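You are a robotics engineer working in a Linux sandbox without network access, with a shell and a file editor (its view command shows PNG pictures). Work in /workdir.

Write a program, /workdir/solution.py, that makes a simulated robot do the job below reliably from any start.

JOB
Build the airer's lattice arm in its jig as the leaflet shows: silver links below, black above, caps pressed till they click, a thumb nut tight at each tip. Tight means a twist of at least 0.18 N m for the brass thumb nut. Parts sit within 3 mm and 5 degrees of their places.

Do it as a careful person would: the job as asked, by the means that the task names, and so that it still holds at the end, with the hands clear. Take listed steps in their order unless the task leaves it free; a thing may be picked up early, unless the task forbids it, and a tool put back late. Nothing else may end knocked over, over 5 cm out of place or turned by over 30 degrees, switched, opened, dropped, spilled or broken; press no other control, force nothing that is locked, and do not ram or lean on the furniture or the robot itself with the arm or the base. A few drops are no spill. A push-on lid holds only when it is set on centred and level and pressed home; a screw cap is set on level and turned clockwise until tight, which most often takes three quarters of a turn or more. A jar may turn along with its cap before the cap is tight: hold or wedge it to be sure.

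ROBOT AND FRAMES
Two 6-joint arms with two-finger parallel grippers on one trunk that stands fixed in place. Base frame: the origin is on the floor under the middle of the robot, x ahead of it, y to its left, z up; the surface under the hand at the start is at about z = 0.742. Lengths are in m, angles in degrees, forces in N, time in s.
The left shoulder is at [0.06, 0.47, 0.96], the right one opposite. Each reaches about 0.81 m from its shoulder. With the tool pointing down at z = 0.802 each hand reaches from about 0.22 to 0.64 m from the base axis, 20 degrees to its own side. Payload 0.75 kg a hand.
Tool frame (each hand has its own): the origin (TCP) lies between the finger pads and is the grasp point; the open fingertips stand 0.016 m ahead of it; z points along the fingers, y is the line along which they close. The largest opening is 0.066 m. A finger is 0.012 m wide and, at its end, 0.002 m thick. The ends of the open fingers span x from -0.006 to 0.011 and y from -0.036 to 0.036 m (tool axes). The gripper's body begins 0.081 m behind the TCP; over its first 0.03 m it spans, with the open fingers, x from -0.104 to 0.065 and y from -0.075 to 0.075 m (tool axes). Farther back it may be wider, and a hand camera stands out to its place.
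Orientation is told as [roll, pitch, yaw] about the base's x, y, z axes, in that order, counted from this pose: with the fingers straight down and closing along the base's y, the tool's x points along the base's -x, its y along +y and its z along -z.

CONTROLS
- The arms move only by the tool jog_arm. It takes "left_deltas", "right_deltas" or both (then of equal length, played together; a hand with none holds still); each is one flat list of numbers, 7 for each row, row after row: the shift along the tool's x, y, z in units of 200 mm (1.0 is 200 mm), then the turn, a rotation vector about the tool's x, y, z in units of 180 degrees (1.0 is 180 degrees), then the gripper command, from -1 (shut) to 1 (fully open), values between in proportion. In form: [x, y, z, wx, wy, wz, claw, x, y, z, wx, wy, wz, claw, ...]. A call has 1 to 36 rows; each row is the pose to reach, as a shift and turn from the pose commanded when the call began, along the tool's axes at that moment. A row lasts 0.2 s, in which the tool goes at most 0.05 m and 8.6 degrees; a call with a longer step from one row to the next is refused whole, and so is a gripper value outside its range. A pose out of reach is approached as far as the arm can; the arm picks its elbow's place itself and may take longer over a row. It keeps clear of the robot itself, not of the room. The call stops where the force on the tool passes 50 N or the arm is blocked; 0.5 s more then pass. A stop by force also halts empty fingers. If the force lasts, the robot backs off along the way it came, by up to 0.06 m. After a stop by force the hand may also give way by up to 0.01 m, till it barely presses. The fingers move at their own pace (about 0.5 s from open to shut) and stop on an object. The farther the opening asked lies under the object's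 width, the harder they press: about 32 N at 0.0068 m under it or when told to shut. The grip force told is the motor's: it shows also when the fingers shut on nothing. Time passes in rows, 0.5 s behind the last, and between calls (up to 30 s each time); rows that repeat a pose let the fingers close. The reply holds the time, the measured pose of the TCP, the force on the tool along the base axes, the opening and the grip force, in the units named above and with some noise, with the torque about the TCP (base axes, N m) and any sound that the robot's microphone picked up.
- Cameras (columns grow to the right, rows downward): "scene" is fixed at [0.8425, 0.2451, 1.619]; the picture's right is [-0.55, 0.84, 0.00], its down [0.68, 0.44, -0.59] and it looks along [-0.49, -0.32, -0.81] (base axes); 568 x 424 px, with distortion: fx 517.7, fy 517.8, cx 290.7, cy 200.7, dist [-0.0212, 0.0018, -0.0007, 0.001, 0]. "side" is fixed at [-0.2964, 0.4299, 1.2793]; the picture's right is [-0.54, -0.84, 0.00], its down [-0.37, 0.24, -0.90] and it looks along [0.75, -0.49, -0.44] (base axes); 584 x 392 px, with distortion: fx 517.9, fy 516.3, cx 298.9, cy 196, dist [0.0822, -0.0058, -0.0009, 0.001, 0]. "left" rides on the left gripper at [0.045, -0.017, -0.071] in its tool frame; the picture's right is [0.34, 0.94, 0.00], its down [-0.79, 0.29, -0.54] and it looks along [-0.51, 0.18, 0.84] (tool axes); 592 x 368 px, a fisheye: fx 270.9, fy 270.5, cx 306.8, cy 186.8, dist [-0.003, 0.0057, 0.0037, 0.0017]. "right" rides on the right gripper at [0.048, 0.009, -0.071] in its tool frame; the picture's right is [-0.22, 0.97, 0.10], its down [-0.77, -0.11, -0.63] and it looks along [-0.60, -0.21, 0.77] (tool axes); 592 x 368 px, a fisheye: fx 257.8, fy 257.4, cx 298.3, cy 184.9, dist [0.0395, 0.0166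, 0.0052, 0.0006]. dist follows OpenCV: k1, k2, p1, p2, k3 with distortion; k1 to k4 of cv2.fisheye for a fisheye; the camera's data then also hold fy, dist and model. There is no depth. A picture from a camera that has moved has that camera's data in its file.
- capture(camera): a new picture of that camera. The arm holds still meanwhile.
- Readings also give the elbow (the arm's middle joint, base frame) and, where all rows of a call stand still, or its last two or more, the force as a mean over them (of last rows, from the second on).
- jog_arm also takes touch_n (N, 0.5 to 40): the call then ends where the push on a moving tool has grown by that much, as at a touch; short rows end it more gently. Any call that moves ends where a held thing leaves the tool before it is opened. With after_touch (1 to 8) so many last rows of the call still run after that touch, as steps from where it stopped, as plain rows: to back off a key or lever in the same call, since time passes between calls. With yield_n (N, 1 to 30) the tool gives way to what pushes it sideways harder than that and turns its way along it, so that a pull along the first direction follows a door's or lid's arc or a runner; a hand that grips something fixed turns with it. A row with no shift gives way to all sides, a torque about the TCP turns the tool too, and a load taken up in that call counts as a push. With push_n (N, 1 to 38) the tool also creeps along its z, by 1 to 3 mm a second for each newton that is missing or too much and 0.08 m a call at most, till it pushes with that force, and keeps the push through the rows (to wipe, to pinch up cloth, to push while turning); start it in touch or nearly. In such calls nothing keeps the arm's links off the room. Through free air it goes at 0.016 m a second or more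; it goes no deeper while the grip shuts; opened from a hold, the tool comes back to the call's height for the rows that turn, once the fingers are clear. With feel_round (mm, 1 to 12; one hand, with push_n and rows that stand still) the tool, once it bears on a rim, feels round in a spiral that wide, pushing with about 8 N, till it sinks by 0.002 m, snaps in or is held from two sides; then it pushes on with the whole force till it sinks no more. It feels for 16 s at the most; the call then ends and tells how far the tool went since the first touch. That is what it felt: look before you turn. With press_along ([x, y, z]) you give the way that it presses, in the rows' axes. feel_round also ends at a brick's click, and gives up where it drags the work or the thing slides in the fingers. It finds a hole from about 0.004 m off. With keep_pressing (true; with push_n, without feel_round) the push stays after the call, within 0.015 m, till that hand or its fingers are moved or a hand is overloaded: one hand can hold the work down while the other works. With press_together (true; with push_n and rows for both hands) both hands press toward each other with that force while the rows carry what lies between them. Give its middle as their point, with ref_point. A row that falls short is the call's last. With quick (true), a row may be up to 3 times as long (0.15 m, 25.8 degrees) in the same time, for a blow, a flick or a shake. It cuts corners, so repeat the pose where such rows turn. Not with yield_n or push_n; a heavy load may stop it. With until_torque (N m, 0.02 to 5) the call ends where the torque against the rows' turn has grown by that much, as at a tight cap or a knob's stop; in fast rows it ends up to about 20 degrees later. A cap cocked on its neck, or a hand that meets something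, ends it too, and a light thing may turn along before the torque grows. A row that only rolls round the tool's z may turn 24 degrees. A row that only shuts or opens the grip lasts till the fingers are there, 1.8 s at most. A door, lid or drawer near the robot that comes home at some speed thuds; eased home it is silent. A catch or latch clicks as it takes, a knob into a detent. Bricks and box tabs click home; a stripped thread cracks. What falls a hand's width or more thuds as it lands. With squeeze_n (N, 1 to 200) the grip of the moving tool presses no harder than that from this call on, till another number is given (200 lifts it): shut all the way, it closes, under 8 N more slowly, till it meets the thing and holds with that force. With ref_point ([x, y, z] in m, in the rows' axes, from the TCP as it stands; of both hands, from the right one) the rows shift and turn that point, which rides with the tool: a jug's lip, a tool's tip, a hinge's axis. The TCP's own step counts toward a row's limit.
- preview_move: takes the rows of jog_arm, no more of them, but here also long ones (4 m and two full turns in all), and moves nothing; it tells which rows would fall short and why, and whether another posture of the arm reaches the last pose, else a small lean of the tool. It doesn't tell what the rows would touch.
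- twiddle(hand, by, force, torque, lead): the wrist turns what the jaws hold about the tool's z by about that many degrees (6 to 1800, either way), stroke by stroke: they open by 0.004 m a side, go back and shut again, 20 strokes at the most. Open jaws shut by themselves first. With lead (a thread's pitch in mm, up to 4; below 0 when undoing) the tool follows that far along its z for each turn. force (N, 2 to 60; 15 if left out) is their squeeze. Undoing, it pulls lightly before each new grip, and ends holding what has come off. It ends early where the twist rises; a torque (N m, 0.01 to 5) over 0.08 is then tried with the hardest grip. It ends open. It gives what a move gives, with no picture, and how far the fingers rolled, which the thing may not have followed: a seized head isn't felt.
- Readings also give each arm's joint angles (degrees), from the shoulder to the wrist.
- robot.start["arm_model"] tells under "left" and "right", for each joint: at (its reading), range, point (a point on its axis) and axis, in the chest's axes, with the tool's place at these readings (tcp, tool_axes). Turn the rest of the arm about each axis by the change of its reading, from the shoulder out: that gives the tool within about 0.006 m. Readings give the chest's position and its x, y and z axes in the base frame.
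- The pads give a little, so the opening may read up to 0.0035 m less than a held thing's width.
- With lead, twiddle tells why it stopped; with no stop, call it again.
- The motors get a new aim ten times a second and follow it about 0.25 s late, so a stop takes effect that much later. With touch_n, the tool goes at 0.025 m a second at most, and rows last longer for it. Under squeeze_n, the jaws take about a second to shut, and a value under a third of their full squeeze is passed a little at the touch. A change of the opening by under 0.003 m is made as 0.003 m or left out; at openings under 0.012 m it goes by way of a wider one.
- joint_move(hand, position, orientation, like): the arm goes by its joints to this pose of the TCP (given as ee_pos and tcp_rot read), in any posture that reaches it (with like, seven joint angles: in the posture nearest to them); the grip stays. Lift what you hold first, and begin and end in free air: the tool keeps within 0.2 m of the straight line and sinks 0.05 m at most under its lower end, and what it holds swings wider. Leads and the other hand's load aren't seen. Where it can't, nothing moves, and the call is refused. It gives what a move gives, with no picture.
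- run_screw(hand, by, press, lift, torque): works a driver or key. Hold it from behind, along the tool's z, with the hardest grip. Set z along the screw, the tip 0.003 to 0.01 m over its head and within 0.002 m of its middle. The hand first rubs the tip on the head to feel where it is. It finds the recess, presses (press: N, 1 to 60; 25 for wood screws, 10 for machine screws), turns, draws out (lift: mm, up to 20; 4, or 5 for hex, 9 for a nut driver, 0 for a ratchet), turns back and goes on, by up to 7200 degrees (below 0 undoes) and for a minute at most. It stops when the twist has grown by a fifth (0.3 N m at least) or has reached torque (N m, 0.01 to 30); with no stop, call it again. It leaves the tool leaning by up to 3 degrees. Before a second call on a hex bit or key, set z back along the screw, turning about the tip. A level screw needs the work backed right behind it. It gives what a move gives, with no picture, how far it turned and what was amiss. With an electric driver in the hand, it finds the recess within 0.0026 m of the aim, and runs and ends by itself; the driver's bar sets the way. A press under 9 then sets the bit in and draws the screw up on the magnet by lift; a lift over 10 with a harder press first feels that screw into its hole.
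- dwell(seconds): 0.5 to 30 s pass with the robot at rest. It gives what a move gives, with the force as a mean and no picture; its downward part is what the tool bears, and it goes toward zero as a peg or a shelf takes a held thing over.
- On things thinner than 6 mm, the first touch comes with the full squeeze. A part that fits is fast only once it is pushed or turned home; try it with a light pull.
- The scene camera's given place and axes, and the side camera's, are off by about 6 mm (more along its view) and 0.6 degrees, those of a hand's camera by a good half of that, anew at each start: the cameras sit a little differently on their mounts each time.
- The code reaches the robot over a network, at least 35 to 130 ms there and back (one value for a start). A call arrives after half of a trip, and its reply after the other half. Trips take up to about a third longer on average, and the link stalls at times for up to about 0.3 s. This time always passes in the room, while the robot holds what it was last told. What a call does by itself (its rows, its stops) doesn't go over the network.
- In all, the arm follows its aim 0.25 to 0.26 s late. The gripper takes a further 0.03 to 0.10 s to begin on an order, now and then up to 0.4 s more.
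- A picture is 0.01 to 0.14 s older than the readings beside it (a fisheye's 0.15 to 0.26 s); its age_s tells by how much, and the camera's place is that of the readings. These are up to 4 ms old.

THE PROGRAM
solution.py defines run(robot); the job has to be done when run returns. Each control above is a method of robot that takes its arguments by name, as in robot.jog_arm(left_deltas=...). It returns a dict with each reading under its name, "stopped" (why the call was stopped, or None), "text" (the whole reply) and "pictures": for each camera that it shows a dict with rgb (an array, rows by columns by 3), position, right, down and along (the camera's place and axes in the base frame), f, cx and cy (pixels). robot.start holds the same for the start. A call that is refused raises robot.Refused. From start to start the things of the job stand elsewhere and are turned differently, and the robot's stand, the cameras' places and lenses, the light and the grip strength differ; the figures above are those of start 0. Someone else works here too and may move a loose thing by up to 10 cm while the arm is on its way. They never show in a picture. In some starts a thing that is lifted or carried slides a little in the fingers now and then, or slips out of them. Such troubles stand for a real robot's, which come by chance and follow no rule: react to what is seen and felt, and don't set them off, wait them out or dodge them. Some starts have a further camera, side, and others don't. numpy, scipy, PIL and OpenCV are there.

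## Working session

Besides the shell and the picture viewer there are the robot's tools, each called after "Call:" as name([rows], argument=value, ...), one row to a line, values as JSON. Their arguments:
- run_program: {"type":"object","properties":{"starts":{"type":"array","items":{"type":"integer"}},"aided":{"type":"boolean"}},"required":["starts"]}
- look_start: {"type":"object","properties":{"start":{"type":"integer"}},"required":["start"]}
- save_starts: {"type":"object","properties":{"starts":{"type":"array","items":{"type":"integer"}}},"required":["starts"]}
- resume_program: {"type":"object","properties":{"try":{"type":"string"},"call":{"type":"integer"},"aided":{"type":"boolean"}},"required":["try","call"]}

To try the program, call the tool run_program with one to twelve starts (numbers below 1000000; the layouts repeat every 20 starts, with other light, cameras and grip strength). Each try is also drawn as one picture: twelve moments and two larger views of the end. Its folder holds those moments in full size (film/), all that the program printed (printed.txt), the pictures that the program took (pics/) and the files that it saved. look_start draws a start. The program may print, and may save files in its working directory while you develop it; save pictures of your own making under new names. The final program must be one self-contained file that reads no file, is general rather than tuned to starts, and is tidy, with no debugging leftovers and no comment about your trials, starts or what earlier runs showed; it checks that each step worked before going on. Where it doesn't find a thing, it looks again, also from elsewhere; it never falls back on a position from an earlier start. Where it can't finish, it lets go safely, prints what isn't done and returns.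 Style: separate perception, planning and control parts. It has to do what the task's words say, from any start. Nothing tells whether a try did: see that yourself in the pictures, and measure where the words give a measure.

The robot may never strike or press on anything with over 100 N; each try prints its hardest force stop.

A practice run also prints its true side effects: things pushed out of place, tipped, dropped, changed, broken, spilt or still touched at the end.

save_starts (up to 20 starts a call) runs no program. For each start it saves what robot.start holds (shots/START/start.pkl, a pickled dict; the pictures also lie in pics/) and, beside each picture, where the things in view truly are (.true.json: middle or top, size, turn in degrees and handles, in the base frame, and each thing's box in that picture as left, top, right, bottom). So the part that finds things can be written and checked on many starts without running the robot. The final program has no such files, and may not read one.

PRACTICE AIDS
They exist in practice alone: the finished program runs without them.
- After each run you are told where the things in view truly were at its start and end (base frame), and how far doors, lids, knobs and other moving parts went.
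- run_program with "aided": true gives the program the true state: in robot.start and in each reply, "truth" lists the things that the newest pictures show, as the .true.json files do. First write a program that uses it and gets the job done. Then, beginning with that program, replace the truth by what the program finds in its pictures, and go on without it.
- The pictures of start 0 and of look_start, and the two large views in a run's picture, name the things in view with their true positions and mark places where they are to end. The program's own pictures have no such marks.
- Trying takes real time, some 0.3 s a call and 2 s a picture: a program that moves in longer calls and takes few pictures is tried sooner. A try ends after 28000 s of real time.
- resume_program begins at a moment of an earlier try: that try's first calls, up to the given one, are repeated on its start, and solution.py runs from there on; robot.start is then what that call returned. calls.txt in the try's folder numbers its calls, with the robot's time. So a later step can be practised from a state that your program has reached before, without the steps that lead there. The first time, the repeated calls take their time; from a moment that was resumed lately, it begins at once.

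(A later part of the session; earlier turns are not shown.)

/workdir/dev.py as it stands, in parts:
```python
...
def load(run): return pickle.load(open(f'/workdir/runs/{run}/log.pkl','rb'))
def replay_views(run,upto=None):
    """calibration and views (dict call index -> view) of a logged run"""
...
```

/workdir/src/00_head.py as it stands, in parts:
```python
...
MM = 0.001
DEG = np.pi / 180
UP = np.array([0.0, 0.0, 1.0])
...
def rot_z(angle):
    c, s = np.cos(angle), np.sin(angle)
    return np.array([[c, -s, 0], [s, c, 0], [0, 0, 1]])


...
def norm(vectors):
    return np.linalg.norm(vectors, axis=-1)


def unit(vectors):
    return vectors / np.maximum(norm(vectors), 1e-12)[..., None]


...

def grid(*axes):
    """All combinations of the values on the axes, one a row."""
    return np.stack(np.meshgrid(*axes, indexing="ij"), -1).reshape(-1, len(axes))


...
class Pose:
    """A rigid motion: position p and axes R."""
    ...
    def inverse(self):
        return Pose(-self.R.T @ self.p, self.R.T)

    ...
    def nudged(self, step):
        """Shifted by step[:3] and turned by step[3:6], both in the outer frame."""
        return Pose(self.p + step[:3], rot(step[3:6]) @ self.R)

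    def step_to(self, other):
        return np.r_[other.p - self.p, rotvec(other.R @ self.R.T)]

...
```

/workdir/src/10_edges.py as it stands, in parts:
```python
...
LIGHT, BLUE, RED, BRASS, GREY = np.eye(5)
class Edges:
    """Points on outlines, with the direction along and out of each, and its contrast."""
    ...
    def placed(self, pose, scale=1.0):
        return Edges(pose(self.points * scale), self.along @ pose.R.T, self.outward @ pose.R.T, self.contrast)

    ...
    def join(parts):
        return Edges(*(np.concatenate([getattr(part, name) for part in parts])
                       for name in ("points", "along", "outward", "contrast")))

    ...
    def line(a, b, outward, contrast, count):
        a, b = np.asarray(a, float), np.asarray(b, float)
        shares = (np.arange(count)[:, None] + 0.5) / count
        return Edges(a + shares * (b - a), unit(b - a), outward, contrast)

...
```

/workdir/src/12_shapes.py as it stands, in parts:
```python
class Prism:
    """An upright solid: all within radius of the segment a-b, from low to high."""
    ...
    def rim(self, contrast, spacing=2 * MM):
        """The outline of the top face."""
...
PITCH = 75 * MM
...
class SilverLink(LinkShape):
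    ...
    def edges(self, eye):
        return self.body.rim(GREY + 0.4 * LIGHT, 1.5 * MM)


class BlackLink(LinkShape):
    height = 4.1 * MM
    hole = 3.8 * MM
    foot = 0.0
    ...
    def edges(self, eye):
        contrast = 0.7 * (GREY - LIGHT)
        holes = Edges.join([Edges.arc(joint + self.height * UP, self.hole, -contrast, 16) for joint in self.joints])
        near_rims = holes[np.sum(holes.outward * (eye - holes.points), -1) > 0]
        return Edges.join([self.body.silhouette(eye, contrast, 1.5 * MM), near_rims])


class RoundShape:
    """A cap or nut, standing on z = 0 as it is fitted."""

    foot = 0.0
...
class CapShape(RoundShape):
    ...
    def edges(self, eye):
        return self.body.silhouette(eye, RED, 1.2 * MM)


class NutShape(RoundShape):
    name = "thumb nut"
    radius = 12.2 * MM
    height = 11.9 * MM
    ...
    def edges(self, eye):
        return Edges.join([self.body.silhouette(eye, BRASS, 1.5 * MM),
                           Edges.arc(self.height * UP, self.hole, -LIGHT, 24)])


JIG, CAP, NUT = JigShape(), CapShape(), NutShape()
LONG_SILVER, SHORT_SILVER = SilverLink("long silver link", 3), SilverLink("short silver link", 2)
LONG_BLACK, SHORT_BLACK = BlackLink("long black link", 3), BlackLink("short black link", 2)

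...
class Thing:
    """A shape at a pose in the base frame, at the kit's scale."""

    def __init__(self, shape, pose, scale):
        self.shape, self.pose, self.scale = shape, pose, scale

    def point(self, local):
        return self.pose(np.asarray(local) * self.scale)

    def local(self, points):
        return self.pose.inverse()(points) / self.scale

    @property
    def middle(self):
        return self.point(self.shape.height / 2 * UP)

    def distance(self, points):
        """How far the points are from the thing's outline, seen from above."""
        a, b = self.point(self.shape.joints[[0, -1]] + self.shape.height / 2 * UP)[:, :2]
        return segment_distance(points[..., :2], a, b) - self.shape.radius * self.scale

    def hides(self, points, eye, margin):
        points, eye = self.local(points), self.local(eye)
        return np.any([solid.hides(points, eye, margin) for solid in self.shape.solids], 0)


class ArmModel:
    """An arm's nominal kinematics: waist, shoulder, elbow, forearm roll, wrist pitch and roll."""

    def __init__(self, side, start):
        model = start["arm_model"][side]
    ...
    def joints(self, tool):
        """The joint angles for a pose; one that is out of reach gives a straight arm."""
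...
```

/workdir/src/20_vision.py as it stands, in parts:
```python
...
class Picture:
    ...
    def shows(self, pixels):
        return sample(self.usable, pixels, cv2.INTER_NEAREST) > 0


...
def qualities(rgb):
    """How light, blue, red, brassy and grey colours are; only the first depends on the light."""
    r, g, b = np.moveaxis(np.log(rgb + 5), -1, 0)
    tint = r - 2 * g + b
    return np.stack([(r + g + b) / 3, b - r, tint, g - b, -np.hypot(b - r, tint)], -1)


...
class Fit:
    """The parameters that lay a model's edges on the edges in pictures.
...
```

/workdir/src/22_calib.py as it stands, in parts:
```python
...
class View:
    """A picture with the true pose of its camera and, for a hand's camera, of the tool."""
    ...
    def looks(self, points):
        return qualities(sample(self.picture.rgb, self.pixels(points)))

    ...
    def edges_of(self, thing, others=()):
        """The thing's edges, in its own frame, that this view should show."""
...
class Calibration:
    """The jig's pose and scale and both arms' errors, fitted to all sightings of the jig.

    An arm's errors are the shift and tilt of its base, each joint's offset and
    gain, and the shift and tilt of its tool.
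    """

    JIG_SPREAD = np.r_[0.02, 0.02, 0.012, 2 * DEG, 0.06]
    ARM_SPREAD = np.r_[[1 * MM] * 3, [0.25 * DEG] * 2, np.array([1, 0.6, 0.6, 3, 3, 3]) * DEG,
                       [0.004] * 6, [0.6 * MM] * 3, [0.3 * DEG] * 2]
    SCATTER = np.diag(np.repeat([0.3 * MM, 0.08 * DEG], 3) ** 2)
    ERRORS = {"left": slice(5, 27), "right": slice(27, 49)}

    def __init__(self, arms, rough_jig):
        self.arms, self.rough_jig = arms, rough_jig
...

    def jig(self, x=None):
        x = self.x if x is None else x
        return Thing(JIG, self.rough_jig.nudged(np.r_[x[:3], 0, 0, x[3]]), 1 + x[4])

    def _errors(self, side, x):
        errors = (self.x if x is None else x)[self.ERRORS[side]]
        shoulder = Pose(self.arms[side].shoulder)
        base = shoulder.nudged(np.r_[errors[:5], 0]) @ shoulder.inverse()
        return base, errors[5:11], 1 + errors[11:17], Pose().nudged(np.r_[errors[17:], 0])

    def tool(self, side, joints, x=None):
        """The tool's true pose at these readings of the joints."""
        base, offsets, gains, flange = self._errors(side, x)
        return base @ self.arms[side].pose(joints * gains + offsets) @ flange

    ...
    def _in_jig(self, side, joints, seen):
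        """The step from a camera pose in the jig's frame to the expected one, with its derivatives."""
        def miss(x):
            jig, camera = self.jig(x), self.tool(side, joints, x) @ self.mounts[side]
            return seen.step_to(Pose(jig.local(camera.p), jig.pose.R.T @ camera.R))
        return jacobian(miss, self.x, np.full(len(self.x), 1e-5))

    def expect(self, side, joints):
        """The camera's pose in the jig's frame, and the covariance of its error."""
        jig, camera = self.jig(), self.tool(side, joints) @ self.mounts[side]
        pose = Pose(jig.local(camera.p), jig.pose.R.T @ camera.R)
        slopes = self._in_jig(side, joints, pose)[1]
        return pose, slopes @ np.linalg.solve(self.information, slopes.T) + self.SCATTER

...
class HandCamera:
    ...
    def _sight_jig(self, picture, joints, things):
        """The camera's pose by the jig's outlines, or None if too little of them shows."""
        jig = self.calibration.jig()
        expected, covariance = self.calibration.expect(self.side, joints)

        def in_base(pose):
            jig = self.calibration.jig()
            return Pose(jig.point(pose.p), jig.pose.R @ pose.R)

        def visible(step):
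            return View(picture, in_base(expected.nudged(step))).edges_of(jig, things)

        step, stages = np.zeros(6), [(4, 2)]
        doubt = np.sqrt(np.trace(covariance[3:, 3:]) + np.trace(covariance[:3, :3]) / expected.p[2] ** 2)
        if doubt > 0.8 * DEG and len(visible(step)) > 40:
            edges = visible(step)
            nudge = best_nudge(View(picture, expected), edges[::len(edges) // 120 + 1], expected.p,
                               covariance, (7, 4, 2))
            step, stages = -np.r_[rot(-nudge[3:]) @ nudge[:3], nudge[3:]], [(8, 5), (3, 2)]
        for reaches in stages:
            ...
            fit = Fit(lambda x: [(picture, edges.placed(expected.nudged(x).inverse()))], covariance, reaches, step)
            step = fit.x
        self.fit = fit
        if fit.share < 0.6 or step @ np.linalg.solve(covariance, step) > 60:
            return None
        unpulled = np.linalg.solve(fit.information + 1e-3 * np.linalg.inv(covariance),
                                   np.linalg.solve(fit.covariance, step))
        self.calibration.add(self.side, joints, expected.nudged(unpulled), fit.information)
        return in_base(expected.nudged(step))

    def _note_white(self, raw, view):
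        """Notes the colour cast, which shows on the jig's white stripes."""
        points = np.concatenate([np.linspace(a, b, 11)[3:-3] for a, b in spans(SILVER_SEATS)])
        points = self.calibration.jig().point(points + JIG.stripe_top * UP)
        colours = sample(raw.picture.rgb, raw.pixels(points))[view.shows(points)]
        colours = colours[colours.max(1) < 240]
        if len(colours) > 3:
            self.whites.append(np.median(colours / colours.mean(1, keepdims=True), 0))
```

View /workdir/v/a.png

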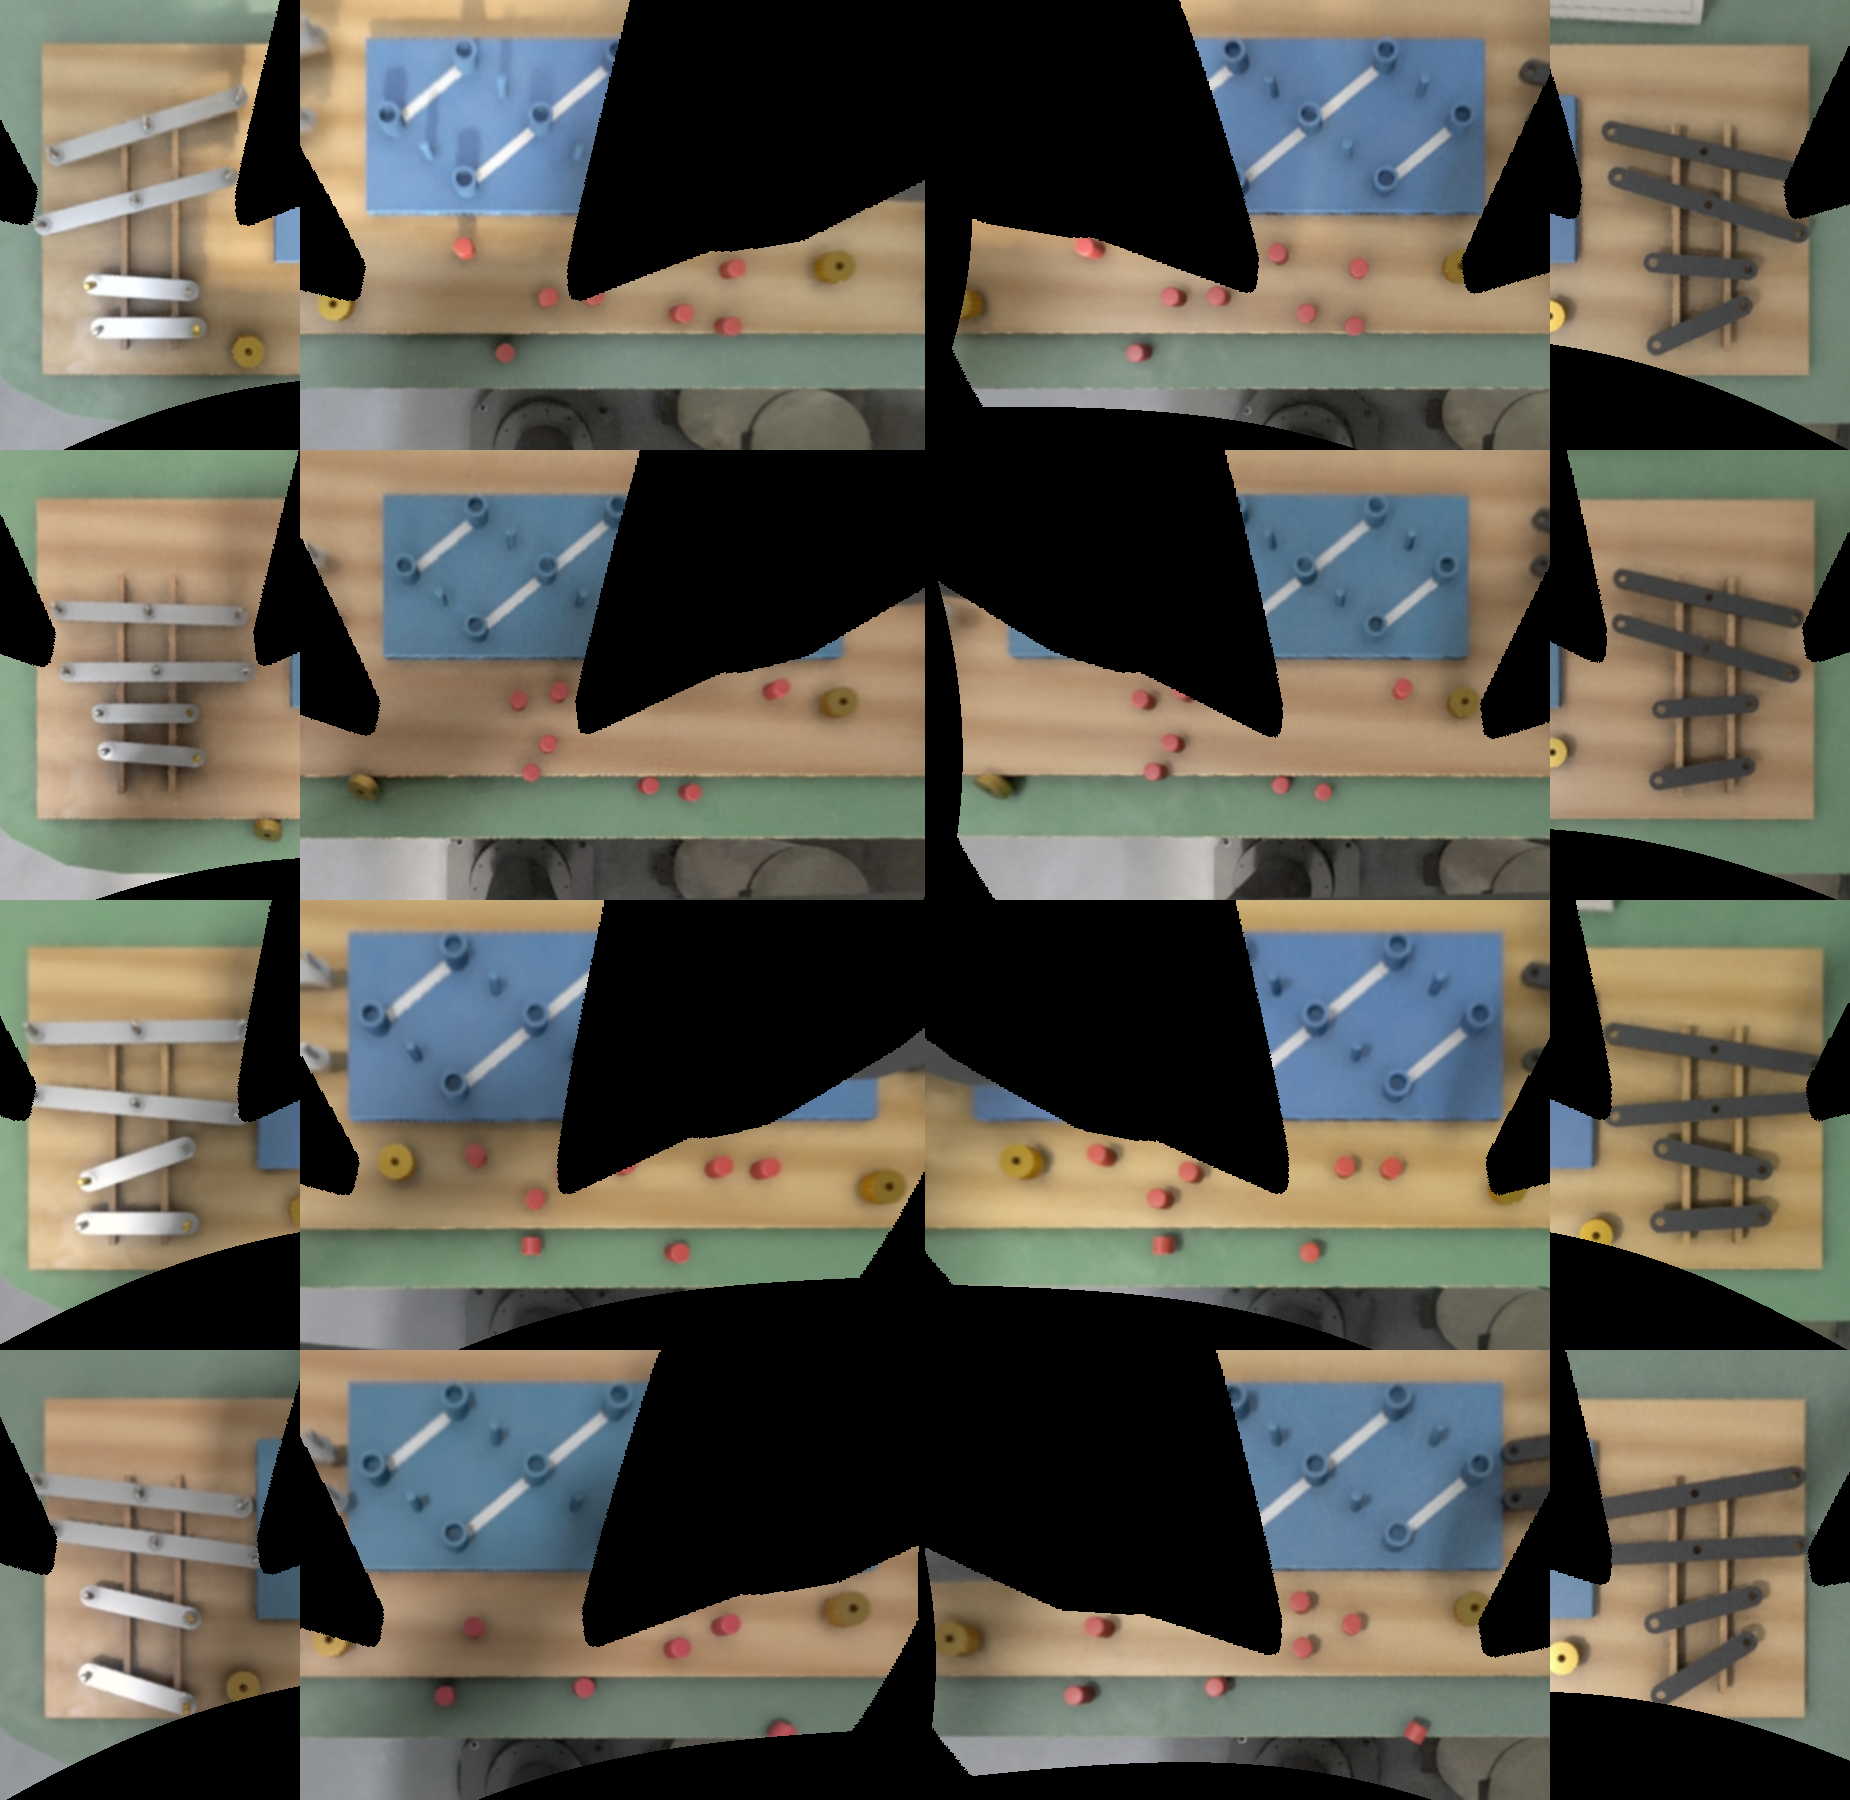

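```bash
cd /workdir && python - <<'E'
import re
p='src/22_calib.py'; s=open(p).read()
s=s.replace('''    An arm's errors are the shift and tilt of its base, each joint's offset and
    gain, and the shift and tilt of its tool.
''','''    An arm's errors are the shift and tilt of its base, each joint's offset and
    gain, and the shift and tilt of its tool.  From here on, poses are in the
    jig's frame.
''')
s=s.replace('''    def jig(self, x=None):
        x = self.x if x is None else x
        return Thing(JIG, self.rough_jig.nudged(np.r_[x[:3], 0, 0, x[3]]), 1 + x[4])

    def _errors(self, side, x):
        errors = (self.x if x is None else x)[self.ERRORS[side]]
        shoulder = Pose(self.arms[side].shoulder)
        base = shoulder.nudged(np.r_[errors[:5], 0]) @ shoulder.inverse()
''','''    @property
    def scale(self):
        return 1 + self.x[4]

    @property
    def jig(self):
        return Thing(JIG, Pose(), self.scale)

    def base(self, x=None):
        """The pose of the robot's base frame."""
        x = self.x if x is None else x
        return self.rough_jig.nudged(np.r_[x[:3], 0, 0, x[3]]).inverse()

    def _errors(self, side, x):
        errors = (self.x if x is None else x)[self.ERRORS[side]]
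        shoulder = Pose(self.arms[side].shoulder)
        base = self.base(x) @ shoulder.nudged(np.r_[errors[:5], 0]) @ shoulder.inverse()
''')
s=s.replace('''        """The step from a camera pose in the jig's frame to the expected one, with its derivatives."""
        def miss(x):
            jig, camera = self.jig(x), self.tool(side, joints, x) @ self.mounts[side]
            return seen.step_to(Pose(jig.local(camera.p), jig.pose.R.T @ camera.R))
''','''        """The step from a camera's pose over the unscaled jig to the expected one, with its derivatives."""
        def miss(x):
            camera = self.tool(side, joints, x) @ self.mounts[side]
            return seen.step_to(Pose(camera.p / (1 + x[4]), camera.R))
''')
s=s.replace('''        """The camera's pose in the jig's frame, and the covariance of its error."""
        jig, camera = self.jig(), self.tool(side, joints) @ self.mounts[side]
        pose = Pose(jig.local(camera.p), jig.pose.R.T @ camera.R)
''','''        """The camera's pose over the unscaled jig, and the covariance of its error."""
        camera = self.tool(side, joints) @ self.mounts[side]
        pose = Pose(camera.p / self.scale, camera.R)
''')
s=s.replace('''        jig = self.calibration.jig()
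        expected, covariance = self.calibration.expect(self.side, joints)

        def in_base(pose):
            jig = self.calibration.jig()
            return Pose(jig.point(pose.p), jig.pose.R @ pose.R)

        def visible(step):
            return View(picture, in_base(expected.nudged(step))).edges_of(jig, things)
''','''        expected, covariance = self.calibration.expect(self.side, joints)

        def scaled(pose):
            return Pose(pose.p * self.calibration.scale, pose.R)

        def visible(step):
            return View(picture, scaled(expected.nudged(step))).edges_of(self.calibration.jig, things)
''')
s=s.replace("return in_base(expected.nudged(step))","return scaled(expected.nudged(step))").replace("self.calibration.jig().point","self.calibration.jig.point")
open(p,'w').write(s)
E
cat > t8.py <<'E'
from dev import *
import sys
for i in sys.argv[1:]:
    cal,V,L=replay_views(f'009_start{i}')
    for v in V.values(): v.picture.rgb=v.picture.rgb.astype(np.float16)
    pickle.dump((cal,list(V.values()),L[0][2].get('truth')),open(f'sv/{i}.pkl','wb'))
E
cat >> dev.py <<'E'
SV=(1,2,3,4,5,11,12,13,15,35)
def survey(i):
    cal,V,T=pickle.load(open(f'/workdir/sv/{i}.pkl','rb'))
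    for v in V: v.picture.rgb=v.picture.rgb.astype(np.float32)
    return cal,V,T
E
rm survey.pkl; mkdir -p sv; (OMP_NUM_THREADS=1 python t8.py 1 2 3 4 5 & OMP_NUM_THREADS=1 python t8.py 11 12 13 15 35; wait)
python - <<'E'
from dev import *
cal,V,T=survey(12)
print(T if not isinstance(T,list) else [t for t in T if 'cap' in t['name'] or 'nut' in t['name']])
E
```

```text
[{'name': 'red pivot cap', 'centre': [0.267, 0.066, 0.75], 'size': [0.016, 0.016, 0.014], 'yaw': 94.0, 'tilt': 87, 'foot_top_z': [0.739, 0.76]}, {'name': 'red pivot cap', 'centre': [0.305, 0.068, 0.76], 'size': [0.016, 0.016, 0.014], 'yaw': 90.0, 'tilt': 0, 'foot_top_z': [0.753, 0.767]}, {'name': 'red pivot cap', 'centre': [0.274, -0.055, 0.749], 'size': [0.016, 0.016, 0.014], 'yaw': 74.0, 'tilt': 0, 'foot_top_z': [0.742, 0.756]}, {'name': 'red pivot cap', 'centre': [0.348, -0.114, 0.76], 'size': [0.016, 0.016, 0.014], 'yaw': 135.0, 'tilt': 0, 'foot_top_z': [0.753, 0.767]}, {'name': 'red pivot cap', 'centre': [0.335, 0.118, 0.76], 'size': [0.016, 0.016, 0.014], 'yaw': -163.0, 'tilt': 0, 'foot_top_z': [0.753, 0.767]}, {'name': 'red pivot cap', 'centre': [0.329, 0.045, 0.76], 'size': [0.016, 0.016, 0.014], 'yaw': 28.0, 'tilt': 0, 'foot_top_z': [0.753, 0.767]}, {'name': 'brass thumb nut', 'centre': [0.323, 0.18, 0.76], 'size': [0.027, 0.027, 0.013], 'yaw': -173.0, 'tilt': 0, 'foot_top_z': [0.753, 0.766]}, {'name': 'red pivot cap', 'centre': [0.34, -0.001, 0.76], 'size': [0.016, 0.016, 0.014], 'yaw': 118.0, 'tilt': 0, 'foot_top_z': [0.753, 0.767]}]
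```

```bash
cd /workdir && cat > t9.py <<'E'
from dev import *
from collections import defaultdict
def tthings(cal,T):
    out=[]
    for t in T:
        sh={'long silver link':LONG_SILVER,'short silver link':SHORT_SILVER,'long black link':LONG_BLACK,'short black link':SHORT_BLACK,'red pivot cap':CAP,'brass thumb nut':NUT}.get(t['name'])
        if sh: 
            th=Thing(sh,cal.base()@Pose(np.r_[t['centre'][:2],t['foot_top_z'][0]-sh.foot*cal.scale],rot_z(t['yaw']*DEG)),cal.scale); th.t=t; out.append(th)
    return out
if __name__=='__main__':
  D=defaultdict(list)
  for i in SV:
    cal,V,T=survey(i); s=cal.scale
    for v in V[2:]:
        P=grid(np.arange(-.15,.1,.01),np.arange(-.38,.38,.01),[-.004]); P=P[(abs(P[:,1])>.22)|(abs(P[:,0])>.08)]; P=P[v.shows(P)]
        us=np.median(v.looks(P),0); D['wood'].append(np.r_[us,us*0])
        P=grid([-.19],np.arange(-.3,.3,.01),[-.015]); P=P[v.shows(P)]
        if len(P)>5: l=np.median(v.looks(P),0); D['table'].append(np.r_[l,l-us])
        for th in tthings(cal,T):
            sh=th.shape
            P=th.point([[x,0,sh.height] for x in ((-.02,.02) if len(sh.joints)>1 else (0,) if sh is CAP else (.0075,-.0075))])
            for p in P:
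                if v.shows(p[None])[0] and norm(p-v.camera.p)<.3 and unit(v.camera.p-p)[2]>.7: l=v.looks(p[None])[0]; D[sh.name.split()[-2 if len(sh.joints)>1 else -1]].append(np.r_[l,l-us])
  for k,a in D.items(): print(k,len(a)); print(np.percentile(a,[2,10,50,90,98],axis=0)[:,[0,1,2,3,4,5,8]])
E
python t9.py; sed -n '/^def tthings/,/return out/p' t9.py >> dev.py
```

```text
wood 120
[[ 4.26 -0.72 -0.26  0.29 -0.76  0.    0.  ]
 [ 4.39 -0.69 -0.23  0.31 -0.73  0.    0.  ]
 [ 4.61 -0.61 -0.14  0.38 -0.63  0.    0.  ]
 [ 4.73 -0.54 -0.05  0.45 -0.55  0.    0.  ]
 [ 4.77 -0.52 -0.03  0.48 -0.53  0.    0.  ]]
silver 123
[[ 4.39 -0.24 -0.02 -0.04 -0.24 -0.34 -0.45]
 [ 4.69 -0.07 -0.01 -0.02 -0.09  0.07 -0.43]
 [ 5.03  0.    0.   -0.   -0.02  0.45 -0.36]
 [ 5.37  0.04  0.02  0.04 -0.01  0.76 -0.28]
 [ 5.55  0.08  0.03  0.11 -0.    0.93 -0.23]]
cap 106
[[ 3.71 -1.51 -0.03 -0.14 -1.72 -0.88 -0.49]
 [ 3.95 -1.31  0.22 -0.04 -1.63 -0.63 -0.41]
 [ 4.4  -1.    0.81  0.1  -1.3  -0.23 -0.27]
 [ 4.74 -0.7   1.09  0.36 -0.8   0.09 -0.03]
 [ 4.82 -0.52  1.2   0.48 -0.53  0.22  0.09]]
nut 51
[[ 3.32 -1.71 -1.19  0.44 -2.08 -1.28  0.06]
 [ 3.69 -1.69 -1.09  0.69 -2.01 -0.89  0.34]
 [ 4.09 -1.29 -0.78  1.02 -1.5  -0.49  0.64]
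 [ 4.73 -0.97 -0.47  1.39 -1.05 -0.01  0.99]
 [ 4.83 -0.64 -0.17  1.45 -0.73  0.14  1.02]]
table 87
[[ 4.17 -0.02 -0.62  0.12 -0.62 -0.42 -0.3 ]
 [ 4.27 -0.01 -0.57  0.14 -0.57 -0.31 -0.28]
 [ 4.49  0.03 -0.4   0.18 -0.41 -0.11 -0.18]
 [ 4.64  0.12 -0.33  0.29 -0.34  0.11 -0.08]
 [ 4.71  0.13 -0.29  0.32 -0.29  0.2  -0.05]]
black 131
[[ 3.44 -0.53 -0.09 -0.03 -0.54 -1.13 -0.47]
 [ 3.61 -0.48 -0.07 -0.02 -0.48 -0.96 -0.43]
 [ 3.81 -0.03 -0.01  0.02 -0.07 -0.79 -0.31]
 [ 4.16  0.03  0.04  0.26 -0.02 -0.44 -0.08]
 [ 4.31  0.05  0.06  0.3  -0.01 -0.16 -0.03]]
```

```bash
cd /workdir && python - <<'E'
p='src/00_head.py'; s=open(p).read()
s=s.replace('''def grid(*axes):''','''def ramp(value, zero, one):
    return np.clip((value - zero) / (one - zero), 0, 1)


def grid(*axes):''')
open(p,'w').write(s)
p='src/12_shapes.py'; s=open(p).read()
s=s.replace('''        return self.body.rim(GREY + 0.4 * LIGHT, 1.5 * MM)
''','''        return self.body.rim(GREY + 0.4 * LIGHT, 1.5 * MM)

    @staticmethod
    def likeness(looks, wood):
        return ramp(looks @ GREY, -0.27, -0.12) * ramp((looks - wood) @ LIGHT, -0.45, -0.2)
''')
s=s.replace('''near_rims])
''','''near_rims])

    @staticmethod
    def likeness(looks, wood):
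        return ramp(looks @ GREY, -0.3, -0.15) * ramp((looks - wood) @ LIGHT, 0, -0.3)
''')
s=s.replace('''RED, 1.2 * MM)
''','''RED, 1.2 * MM)

    @staticmethod
    def likeness(looks, wood):
        return ramp((looks - wood) @ RED, 0.35, 0.75)
''')
s=s.replace('''self.hole, -LIGHT, 24)])
''','''self.hole, -LIGHT, 24)])

    @staticmethod
    def likeness(looks, wood):
        return ramp((looks - wood) @ BRASS, 0.12, 0.35)
''')
s=s.replace('''    def point(self, local):
''','''    def at(self, pose):
        return Thing(self.shape, pose, self.scale)

    def point(self, local):
''')
open(p,'w').write(s)
E
cat > src/24_things.py <<'E'
# =============================================================================
# Perception: the board and the loose things
# =============================================================================

def spread(sideways, height, tilt, yaw):
    """A tolerance or a doubt about a pose, from millimetres and degrees."""
    return np.r_[np.array([sideways, sideways, height]) * MM, np.array([tilt, tilt, yaw]) * DEG]


class Board:
    """The wooden board under the jig, with the rails of its two racks."""

    USUAL = np.array([-0.163, 0.105, 0.39])
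    THICKNESS = 11.5 * MM
    RAIL_HEIGHT = 14 * MM

    def __init__(self, views, jig):
        self.jig, self.top = jig, JIG.foot * jig.scale
        chosen = [(view, view.shows(self._edges(self.USUAL).points)) for view in views]
        fit = Fit(lambda x: [(view.picture, self._edges(self.USUAL + x)[shown].placed(view.into))
                             for view, shown in chosen if shown.any()], [8 * MM] * 3, (14, 6, 2))
        self.near, self.far, self.half = self.USUAL + fit.x
        self.rails = [Prism((self.near + 0.026, y), (self.far - 0.064, y), 3 * MM, self.top, self.top + self.RAIL_HEIGHT)
                      for y in self.half * np.array([-0.83, -0.725, 0.725, 0.83])]

    def _edges(self, sizes):
        near, far, half = sizes
        corners = np.c_[[far, near, near, far, far], [half, half, -half, -half, half], [self.top] * 5]
        return Edges.join([Edges.line(a, b, np.cross(unit(b - a), UP), -BLUE, 40) for a, b in zip(corners, corners[1:])])

    def beyond(self, points):
        """How far points lie outside the board's edge."""
        x, y = points[..., 0], points[..., 1]
        return np.max([self.near - x, x - self.far, abs(y) - self.half], 0)

    def beyond_jig(self, points):
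        return np.max(abs(points[..., :2]) - JIG.half[:2] * self.jig.scale, -1)

    def level(self, points):
        """The height of the jig's plate, the board or the table under the points."""
        return np.where(self.beyond_jig(points) < 0, 0, self.top - self.THICKNESS * (self.beyond(points) > 0))

    def wood(self, view):
        """How the bare board looks in a view."""
        points = grid(np.arange(self.near, self.far, 0.008), np.arange(-self.half, self.half, 0.008), [self.top])
        points = points[(self.beyond_jig(points) > 0) & view.shows(points)]
        return np.median(view.looks(points), 0) if len(points) > 20 else qualities(np.array([135, 108, 73]))


class Sighting:
    """A thing's pose fitted to views, starting from a guess and its doubt along the given axes."""

    def __init__(self, guess, views, others, doubt, reaches=((8, 4), (3, 2)), axes=None):
        frame = Pose(guess.middle, axes)

        def pose(x):
            return frame @ Pose().nudged(x) @ frame.inverse() @ guess.pose

        self.thing, self.step = guess, np.zeros(6)
        self.count = self.share = self.last_share = 0
        for stage in reaches:
            seen = [(view, view.edges_of(self.thing, others)) for view in views]
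            last = len(seen[-1][1])
            seen = [(view, edges) for view, edges in seen if len(edges)]
            if not seen:
                return
            fit = Fit(lambda x: [(view.picture, edges.placed(view.into @ pose(x), guess.scale))
                                 for view, edges in seen], doubt, stage, self.step)
            self.thing, self.step = guess.at(pose(fit.x)), fit.x
        self.fit = fit
        self.count, self.share, self.doubt = fit.count, fit.share, np.sqrt(np.diag(fit.covariance))
        self.last_share = fit.agrees[-last:].mean() if last > 12 else 0

    @property
    def score(self):
        return self.count * self.share


def glimpses(shape, view, board, level, known=()):
    """Rough poses at which a view shows the shape's colour and size, the likeliest first."""
    cell, scale = 2 * MM, board.jig.scale
    xs, ys = np.arange(-0.27, 0.16, cell), np.arange(-0.48, 0.48, cell)
    is_link = len(shape.joints) > 1
    points = grid(xs, ys, [level + shape.height * scale * (1 if is_link else 0.5)]).reshape(len(xs), len(ys), 3)
    shown = view.shows(points) & (unit(view.camera.p - points)[..., 2] > 0.55)
    like = np.float32(shape.likeness(view.looks(points), board.wood(view)) * shown)
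    for thing in known:
        shown &= thing.distance(points) > 2 * MM
    shown = np.float32(shown)
    reach = int((shape.joints[-1, 0] + shape.radius) * scale / cell) + 5
    offsets = grid(*[np.arange(-reach, reach + 1) * cell] * 2).reshape(2 * reach + 1, -1, 2)
    yaws = np.arange(0, 180 if is_link else 1, 3) * DEG
    scores = []
    for yaw in yaws:
        beyond = Thing(shape, Pose(R=rot_z(yaw)), scale).distance(offsets)
        inside, around = (np.float32(mask / mask.sum()) for mask in (beyond < -MM, abs(beyond - 5 * MM) < 3 * MM))
        scores.append(cv2.filter2D((like - 0.4) * shown, -1, inside) - cv2.filter2D(like * shown, -1, around) / 2)
    scores, turns = np.max(scores, 0), yaws[np.argmax(scores, 0)]
    while scores.max() > 0.15:
        best = np.unravel_index(scores.argmax(), scores.shape)
        thing = Thing(shape, Pose(np.r_[points[best][:2], level], rot_z(turns[best])), scale)
        thing.glimpse = scores.max()
        yield thing
        scores[thing.distance(points) < 6 * MM] = 0


E
sed -i '/^def tolerance/,/^$/d' src/30_plan.py; cat -s src/30_plan.py | head -20
cat > t10.py <<'E'
from dev import *
import time
for i in SV:
    cal,V,T=survey(i); t0=time.time(); B=Board([V[2],V[3],V[8],V[9]],cal.jig); TT=tthings(cal,T)
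    print(i,'board',np.array([B.near,B.far,B.half])*1e3,round(time.time()-t0,2))
    for shs,vs in(((LONG_SILVER,SHORT_SILVER),[V[7],V[2]]),((LONG_BLACK,SHORT_BLACK),[V[13],V[8]])):
        known=[]
        for sh in shs:
            o=''
            for g in glimpses(sh,vs[-1],B,B.top+B.RAIL_HEIGHT,known):
                S=Sighting(g,vs,known,spread(5,3,2,4)); th=S.thing
                t=min(TT,key=lambda t:norm(t.pose.p-th.pose.p))
                o+=' | %.2f %.2f %3d %s z%.1f t%.1f'%(g.glimpse,S.share,S.count,np.round((th.pose.p-t.pose.p)*1e3,1),(th.pose.p[2]-B.top)*1e3,th.pose.tilt/DEG)
                if S.share>.7: known.append(th)
            if i in(1,35): print(sh.name[:7],o)
    print(time.time()-t0)
E
python t10.py
```

```text
# =============================================================================
# Planning
# =============================================================================

def pointing(position, heading, lean):
    """The tool with its fingers down, their tips leaning toward the heading and its camera behind."""
    return Pose(position, rot_z(heading) @ rot_y(np.pi - lean))

1 board [-166.29  113.85  393.52] 0.03
long si  | 0.57 1.00 258 [ 5.2 -2.3  0.1] z12.3 t1.9 | 0.55 0.99 275 [ 5.3 -3.2 -0.7] z11.4 t4.1 | 0.34 0.07   7 [-105.7  111.1    2.4] z14.6 t0.4 | 0.27 0.19  28 [-11.  162.9   1.7] z13.9 t0.3 | 0.25 0.18  27 [-34.3 124.    2.1] z14.2 t0.0 | 0.22 0.36  50 [-33.6 -72.8  -1.2] z11.0 t1.2 | 0.22 0.15  21 [-62.3 105.3   0.2] z12.4 t1.0 | 0.21 0.18  26 [-34.8 136.7   0.9] z13.0 t1.1 | 0.21 0.13  19 [-69.9 103.1  -1.2] z11.0 t1.6 | 0.20 0.00   0 [-103.7  141.4    1.8] z14.0 t0.0 | 0.20 0.18  17 [ 31.6 -88.7   1.3] z13.4 t0.4 | 0.19 0.27   4 [35.9 74.7  1.9] z14.1 t0.0 | 0.18 0.35  27 [  8.9 167.9   3.4] z15.6 t1.8
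short s  | 0.53 1.00 156 [ 5.3 -1.6  0.1] z12.3 t2.8 | 0.48 0.99 159 [ 4.6 -1.2 -0. ] z12.1 t2.0 | 0.38 0.33  31 [-37.2 163.4   2.4] z14.6 t0.2 | 0.37 0.05   4 [-86.1  76.    2.4] z14.6 t0.3 | 0.32 0.28  24 [-62.1  81.6   1.9] z14.1 t0.3 | 0.32 0.00   0 [-111.7  123.4    1.8] z14.0 t0.0 | 0.30 0.28  26 [-23.3 151.5   1.4] z13.5 t0.9 | 0.27 0.28  26 [-30.2 128.1   2.1] z14.2 t0.0 | 0.27 0.54  28 [119.3 172.4   4. ] z16.2 t0.5 | 0.24 0.00   0 [-121.7  169.4    1.8] z14.0 t0.0 | 0.23 0.00   0 [-143.7  175.4    1.8] z14.0 t0.0 | 0.23 0.08   7 [-87.  114.8   2.3] z14.5 t0.2 | 0.22 0.13  12 [-41.1 149.3  -0.5] z11.7 t2.5 | 0.22 0.21  18 [-64.8  77.6  -1.1] z11.0 t2.9 | 0.20 0.08   8 [-57.3 110.7  -0.3] z11.9 t1.9 | 0.17 0.00   0 [-97.7 137.4   1.8] z14.0 t0.0 | 0.17 0.32  25 [-75.1  28.    2.4] z14.6 t0.1 | 0.17 0.00   0 [-93.7 165.4   1.8] z14.0 t0.0 | 0.17 0.00   0 [-105.7  175.4    1.8] z14.0 t0.0 | 0.17 0.39  20 [ -0.  166.7   2.5] z14.6 t1.0 | 0.17 0.11  10 [-31.7 152.4   2. ] z14.2 t0.2 | 0.16 0.00   0 [-85.7 149.4   1.8] z14.0 t0.0 | 0.16 0.09   9 [-26.1 174.2   2.1] z14.3 t0.2 | 0.16 0.29  27 [-15.5 157.9  -1.8] z10.4 t2.6 | 0.16 0.07   7 [-56.8 135.9   2.1] z14.3 t0.1
long bl  | 0.51 0.91 268 [-0.3 -4.6 -0.7] z11.2 t1.1 | 0.49 0.90 250 [ 0.5 -3.7 -2.3] z9.7 t1.5 | 0.22 0.52 129 [-15.7  31.4  -0.5] z11.4 t1.0 | 0.20 0.44  72 [ -86.3 -171.8    2. ] z13.9 t1.8 | 0.17 0.07  14 [-124.3 -185.     3. ] z14.9 t0.6 | 0.16 0.00   0 [ 27.2 -90.1   2.1] z14.0 t0.0 | 0.15 0.15  26 [-15.7  74.8   1.4] z13.3 t0.5
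short b  | 0.51 0.91 159 [ 0.5 -3.3 -0.8] z11.1 t0.8 | 0.50 0.90 157 [-0.1 -3.5 -1.1] z10.8 t1.1 | 0.33 0.41  48 [ -87.  -157.9    0.6] z12.5 t3.3 | 0.23 0.40  47 [ -85.8 -158.5    2.8] z14.7 t0.8
3.6495718955993652
2 board [-164.98  113.14  388.35] 0.03
3.288524627685547
3 board [-169.31  116.17  403.77] 0.03
3.09480357170105
4 board [-168.91  116.33  416.15] 0.02
3.5472257137298584
5 board [-168.67  116.39  399.04] 0.03
2.930016040802002
11 board [-159.77  109.47  397.02] 0.03
3.134481191635132
12 board [-161.86  110.94  405.7 ] 0.03
3.403339147567749
13 board [-165.53  113.98  388.09] 0.02
3.3694536685943604
15 board [-160.54  109.88  390.37] 0.02
3.278557300567627
35 board [-160.45  109.97  390.59] 0.02
long si  | 0.54 1.00 245 [5.3 1.  2.4] z12.7 t2.6 | 0.53 0.99 225 [5.6 1.  3. ] z12.3 t1.4 | 0.28 0.07   7 [-94.2 138.4   4.7] z15.0 t0.7 | 0.27 0.57  96 [ -6.6 -39.4   1.6] z11.9 t2.6 | 0.26 0.17  24 [ -8.  140.1   3.2] z13.6 t0.8 | 0.25 0.19  24 [-23.5 120.3   3.9] z14.2 t0.4 | 0.23 0.12  18 [ -5.  146.8   1.3] z11.6 t1.8 | 0.23 0.92  79 [14.8 85.9  3.1] z13.4 t1.3 | 0.21 0.04   4 [ 36.3 -83.8   5. ] z14.3 t0.1 | 0.19 0.09  12 [-23.2 146.4  -2.3] z8.1 t2.8 | 0.19 0.77  67 [-21.4  80.8   3.1] z13.4 t1.3 | 0.18 0.27  30 [ 16.9 173.6   4.4] z14.7 t1.0
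short s  | 0.53 0.99 135 [5.6 0.8 1.9] z12.2 t1.7 | 0.53 0.94 117 [ 5.7 -0.2  1.8] z12.1 t2.3 | 0.36 0.12   8 [-74.  107.2   4.1] z14.5 t0.2 | 0.31 0.24  20 [-30.4 110.9   4.2] z14.6 t0.2 | 0.31 0.25  24 [ 26.9 156.5   3.9] z14.2 t0.8 | 0.27 0.33  27 [ 14.9 173.7   4.4] z14.7 t1.2 | 0.26 0.00   0 [-100.8  153.6    3.7] z14.0 t0.0 | 0.24 0.00   0 [-88.8 167.6   3.7] z14.0 t0.0 | 0.23 0.28  23 [-42.7 101.3   1.1] z11.4 t3.3 | 0.22 0.27  25 [ 24.  157.7   0.9] z11.2 t3.6 | 0.22 0.27  25 [-27.6 118.9   1.5] z11.9 t3.4 | 0.20 0.07   6 [-68.  131.9   3.4] z13.7 t0.1 | 0.19 0.00   0 [-70.8 167.6   3.7] z14.0 t0.0 | 0.19 0.00   0 [-72.8 151.6   3.7] z14.0 t0.0 | 0.16 0.09   8 [-24.1 150.4   4. ] z14.3 t0.2
long bl  | 0.49 0.80 201 [ 8.1 -2.3  1. ] z10.7 t2.4 | 0.48 0.85 233 [ 7.7 -1.   0.5] z10.2 t1.1 | 0.26 0.55 112 [-14.   34.5   2. ] z11.7 t1.0 | 0.21 0.71  15 [ 11.4 -93.1   3.7] z13.4 t0.1 | 0.18 0.06   6 [-13.5  95.    4.3] z13.9 t0.2 | 0.16 0.63 127 [ 19.  -40.    2.4] z12.0 t0.6
short b  | 0.50 0.82 133 [ 7.5 -0.3  1.3] z11.0 t0.8 | 0.47 0.80 137 [ 8.  -0.7  0.9] z10.6 t1.1 | 0.22 0.48  37 [ -82.  -179.8    6.4] z16.1 t0.6 | 0.21 0.25  36 [135.8  42.2  19. ] z15.7 t0.6 | 0.15 0.20  30 [122.5  32.4   9.9] z6.6 t3.3
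3.2014083862304688
```

```bash
cd /workdir && sed -i 's/(self.near + 0.026, y), (self.far - 0.064, y)/(0.85 * self.near, y), (0.36 * self.far, y)/; s/\[-0.83, -0.725, 0.725, 0.83\]/[-0.816, -0.713, 0.713, 0.816]/; s/\[-0.163, 0.105, 0.39\]/[-0.165, 0.113, 0.4]/; s/while scores.max() > 0.15/while scores.max() > 0.25/' src/24_things.py && cat > t11.py <<'E'
from dev import *
import copy
def reshape(sh,d):
    s=copy.copy(sh); s.radius=sh.radius+d[0]; s.height=sh.height+d[1]
    if hasattr(sh,'hole'): s.hole=sh.hole+d[2]
    s.joints=sh.joints*(1+d[3]/PITCH)
    s.body=Prism(s.joints[0],s.joints[-1],s.radius,0,s.height); return s
def ba(th,views,others):
    x=np.zeros(8)
    for reaches in((5,3),(2,1.5)):
        def mk(x): return Thing(reshape(th.shape,x[4:]),th.pose.nudged(np.r_[x[:3],0,0,x[3]]),th.scale)
        t=mk(x); seen=[(v,v.edges_of(t,others)) for v in views]; seen=[(v,e) for v,e in seen if len(e)>10]; x0=x.copy()
        if len(seen)<2: return
        def model(x):
            out=[]; d=x[4:]-x0[4:]
            for v,e in seen:
                P=e.points.copy(); j=t.shape.joints[np.argmin(norm(P[:,None,:2]-t.shape.joints[:,:2]),1)]; hole=norm((P-j)[:,:2])<.005
                P+=e.outward*np.where(hole,d[2],d[0])[:,None]; P[:,2]*=1+d[1]/t.shape.height; P+=j*d[3]/PITCH
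                out.append((v.picture,Edges(P,e.along,e.outward,e.contrast).placed(v.into@mk(x).pose,t.scale)))
            return out
        f=Fit(model,np.r_[[.005]*3,.05,[.002]*4],reaches,x); x=f.x
    t=mk(x); return [t.pose.p[2]*1e3,(t.pose.p[2]+t.shape.height*t.scale)*1e3,t.shape.radius*1e3,t.shape.height*1e3,getattr(t.shape,'hole',0)*1e3,x[7]*1e3,f.share]
if __name__=='__main__':
  R={}
  for i in SV:
    cal,V,T=survey(i); B=Board([V[2],V[3],V[8],V[9]],cal.jig); known=[]
    for sh,vs,n in((LONG_SILVER,[7,2],2),(SHORT_SILVER,[7,2],2),(LONG_BLACK,[13,8],2),(SHORT_BLACK,[13,8],2),(CAP,[9,3],8),(CAP,[3,9],8),(NUT,[2,3],1),(NUT,[8,9],1)):
        for g in itertools.islice(glimpses(sh,V[vs[-1]],B,B.top+B.RAIL_HEIGHT*(len(sh.joints)>1),known),n):
            S=Sighting(g,[V[k] for k in vs],known,spread(5,5,.1,4))
            if S.share>.7 and B.beyond(S.thing.pose.p)<0: known.append(S.thing)
    D={}
    for t in known:
        r=ba(t,[v for v in V[2:] if norm(v.camera.p-t.pose.p)<.33],[k for k in known if k is not t])
        if r: D.setdefault(t.shape.name.replace('long ','').replace('short ',''),[]).append(r)
    for k in D: R.setdefault(k,[]).append(np.r_[i,cal.scale,np.median(D[k],0)])
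  for k in R: print(k,'start scale z top radius height hole dpitch share'); print(np.array(R[k]))
E
python t11.py
```

```text
silver link start scale z top radius height hole dpitch share
[[ 1.    1.01  7.86 10.93  8.07  3.04  0.   -0.31  0.99]
 [ 2.    1.04  7.56 10.64  8.07  2.95  0.    0.18  0.99]
 [ 3.    0.96  7.94 10.75  8.15  2.92  0.   -0.54  0.99]
 [ 4.    1.01  7.52 10.38  8.13  2.88  0.   -0.09  0.99]
 [ 5.    0.97  8.4  11.35  8.16  2.98  0.   -0.35  0.99]
 [11.    0.94  8.12 10.99  8.05  3.01  0.   -0.25  0.99]
 [12.    1.08  7.1  10.28  8.07  2.92  0.   -0.09  0.99]
 [13.    1.02  7.85 10.92  8.1   3.    0.   -0.29  1.  ]
 [15.    1.09  7.17 10.3   8.13  2.88  0.   -0.27  0.98]
 [35.    1.09  6.73  9.86  8.06  2.89  0.    0.1   0.98]]
black link start scale z top radius height hole dpitch share
[[ 1.    1.01  6.9  11.03  7.83  4.38  3.26 -0.14  0.89]
 [ 2.    1.04  7.14 11.64  7.86  4.03  3.34 -0.81  0.87]
 [ 3.    0.96  6.73 10.09  7.86  4.07  3.45 -0.56  0.88]
 [ 4.    1.01  7.61 11.87  7.83  3.83  3.6  -0.48  0.94]
 [ 5.    0.97  7.66 11.77  7.81  4.26  3.28 -0.55  0.84]
 [11.    0.94  7.14 10.99  7.86  4.05  3.2  -0.58  0.87]
 [12.    1.08  6.54 11.52  7.83  4.3   3.35  0.04  0.88]
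 [13.    1.02  7.07 11.75  7.82  4.4   3.33 -0.25  0.87]
 [15.    1.09  6.14 10.94  7.83  4.22  3.56 -0.42  0.87]
 [35.    1.09  6.27 10.77  7.79  4.09  3.58 -0.2   0.85]]
cap start scale z top radius height hole dpitch share
[[ 1.    1.01 -7.12  5.79  7.14 12.8   0.    0.    0.97]
 [ 2.    1.04 -7.87  5.39  6.86 12.76  0.    0.    0.96]
 [ 3.    0.96 -7.12  5.27  6.89 12.85  0.    0.    0.98]
 [ 4.    1.01 -6.99  6.06  7.19 12.8   0.    0.    1.  ]
 [ 5.    0.97 -7.33  5.17  7.08 12.69  0.    0.    1.  ]
 [11.    0.94 -6.52  5.56  7.2  12.8   0.    0.    1.  ]
 [12.    1.08 -7.75  6.14  7.16 12.8   0.    0.    1.  ]
 [13.    1.02 -7.38  5.62  7.12 12.8   0.    0.    0.87]
 [15.    1.09 -7.76  6.14  7.22 12.8   0.    0.    0.91]
 [35.    1.09 -7.77  6.24  7.22 12.77  0.    0.    1.  ]]
thumb nut start scale z top radius height hole dpitch share
[[ 1.    1.01 -3.9   6.87 12.29 10.64  3.1   0.    0.9 ]
 [ 2.    1.04 -4.14  6.66 12.3  10.39  3.1   0.    0.95]
 [ 3.    0.96 -4.53  6.3  12.04 11.23  3.1   0.    0.9 ]
 [ 4.    1.01 -4.33  6.7  12.05 10.96  3.1   0.    0.9 ]
 [ 5.    0.97 -3.48  6.84 12.13 10.62  3.1   0.    0.96]
 [11.    0.94 -4.37  4.74 12.4   9.65  3.1   0.    0.93]
 [12.    1.08 -4.31  6.24 12.23  9.72  3.1   0.    0.87]
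 [13.    1.02 -3.9   7.49 12.1  11.21  3.1   0.    0.88]
 [15.    1.09 -4.61  7.3  12.05 10.97  3.1   0.    0.91]
 [35.    1.09 -4.35  7.02 12.09 10.46  3.1   0.    0.9 ]]
```

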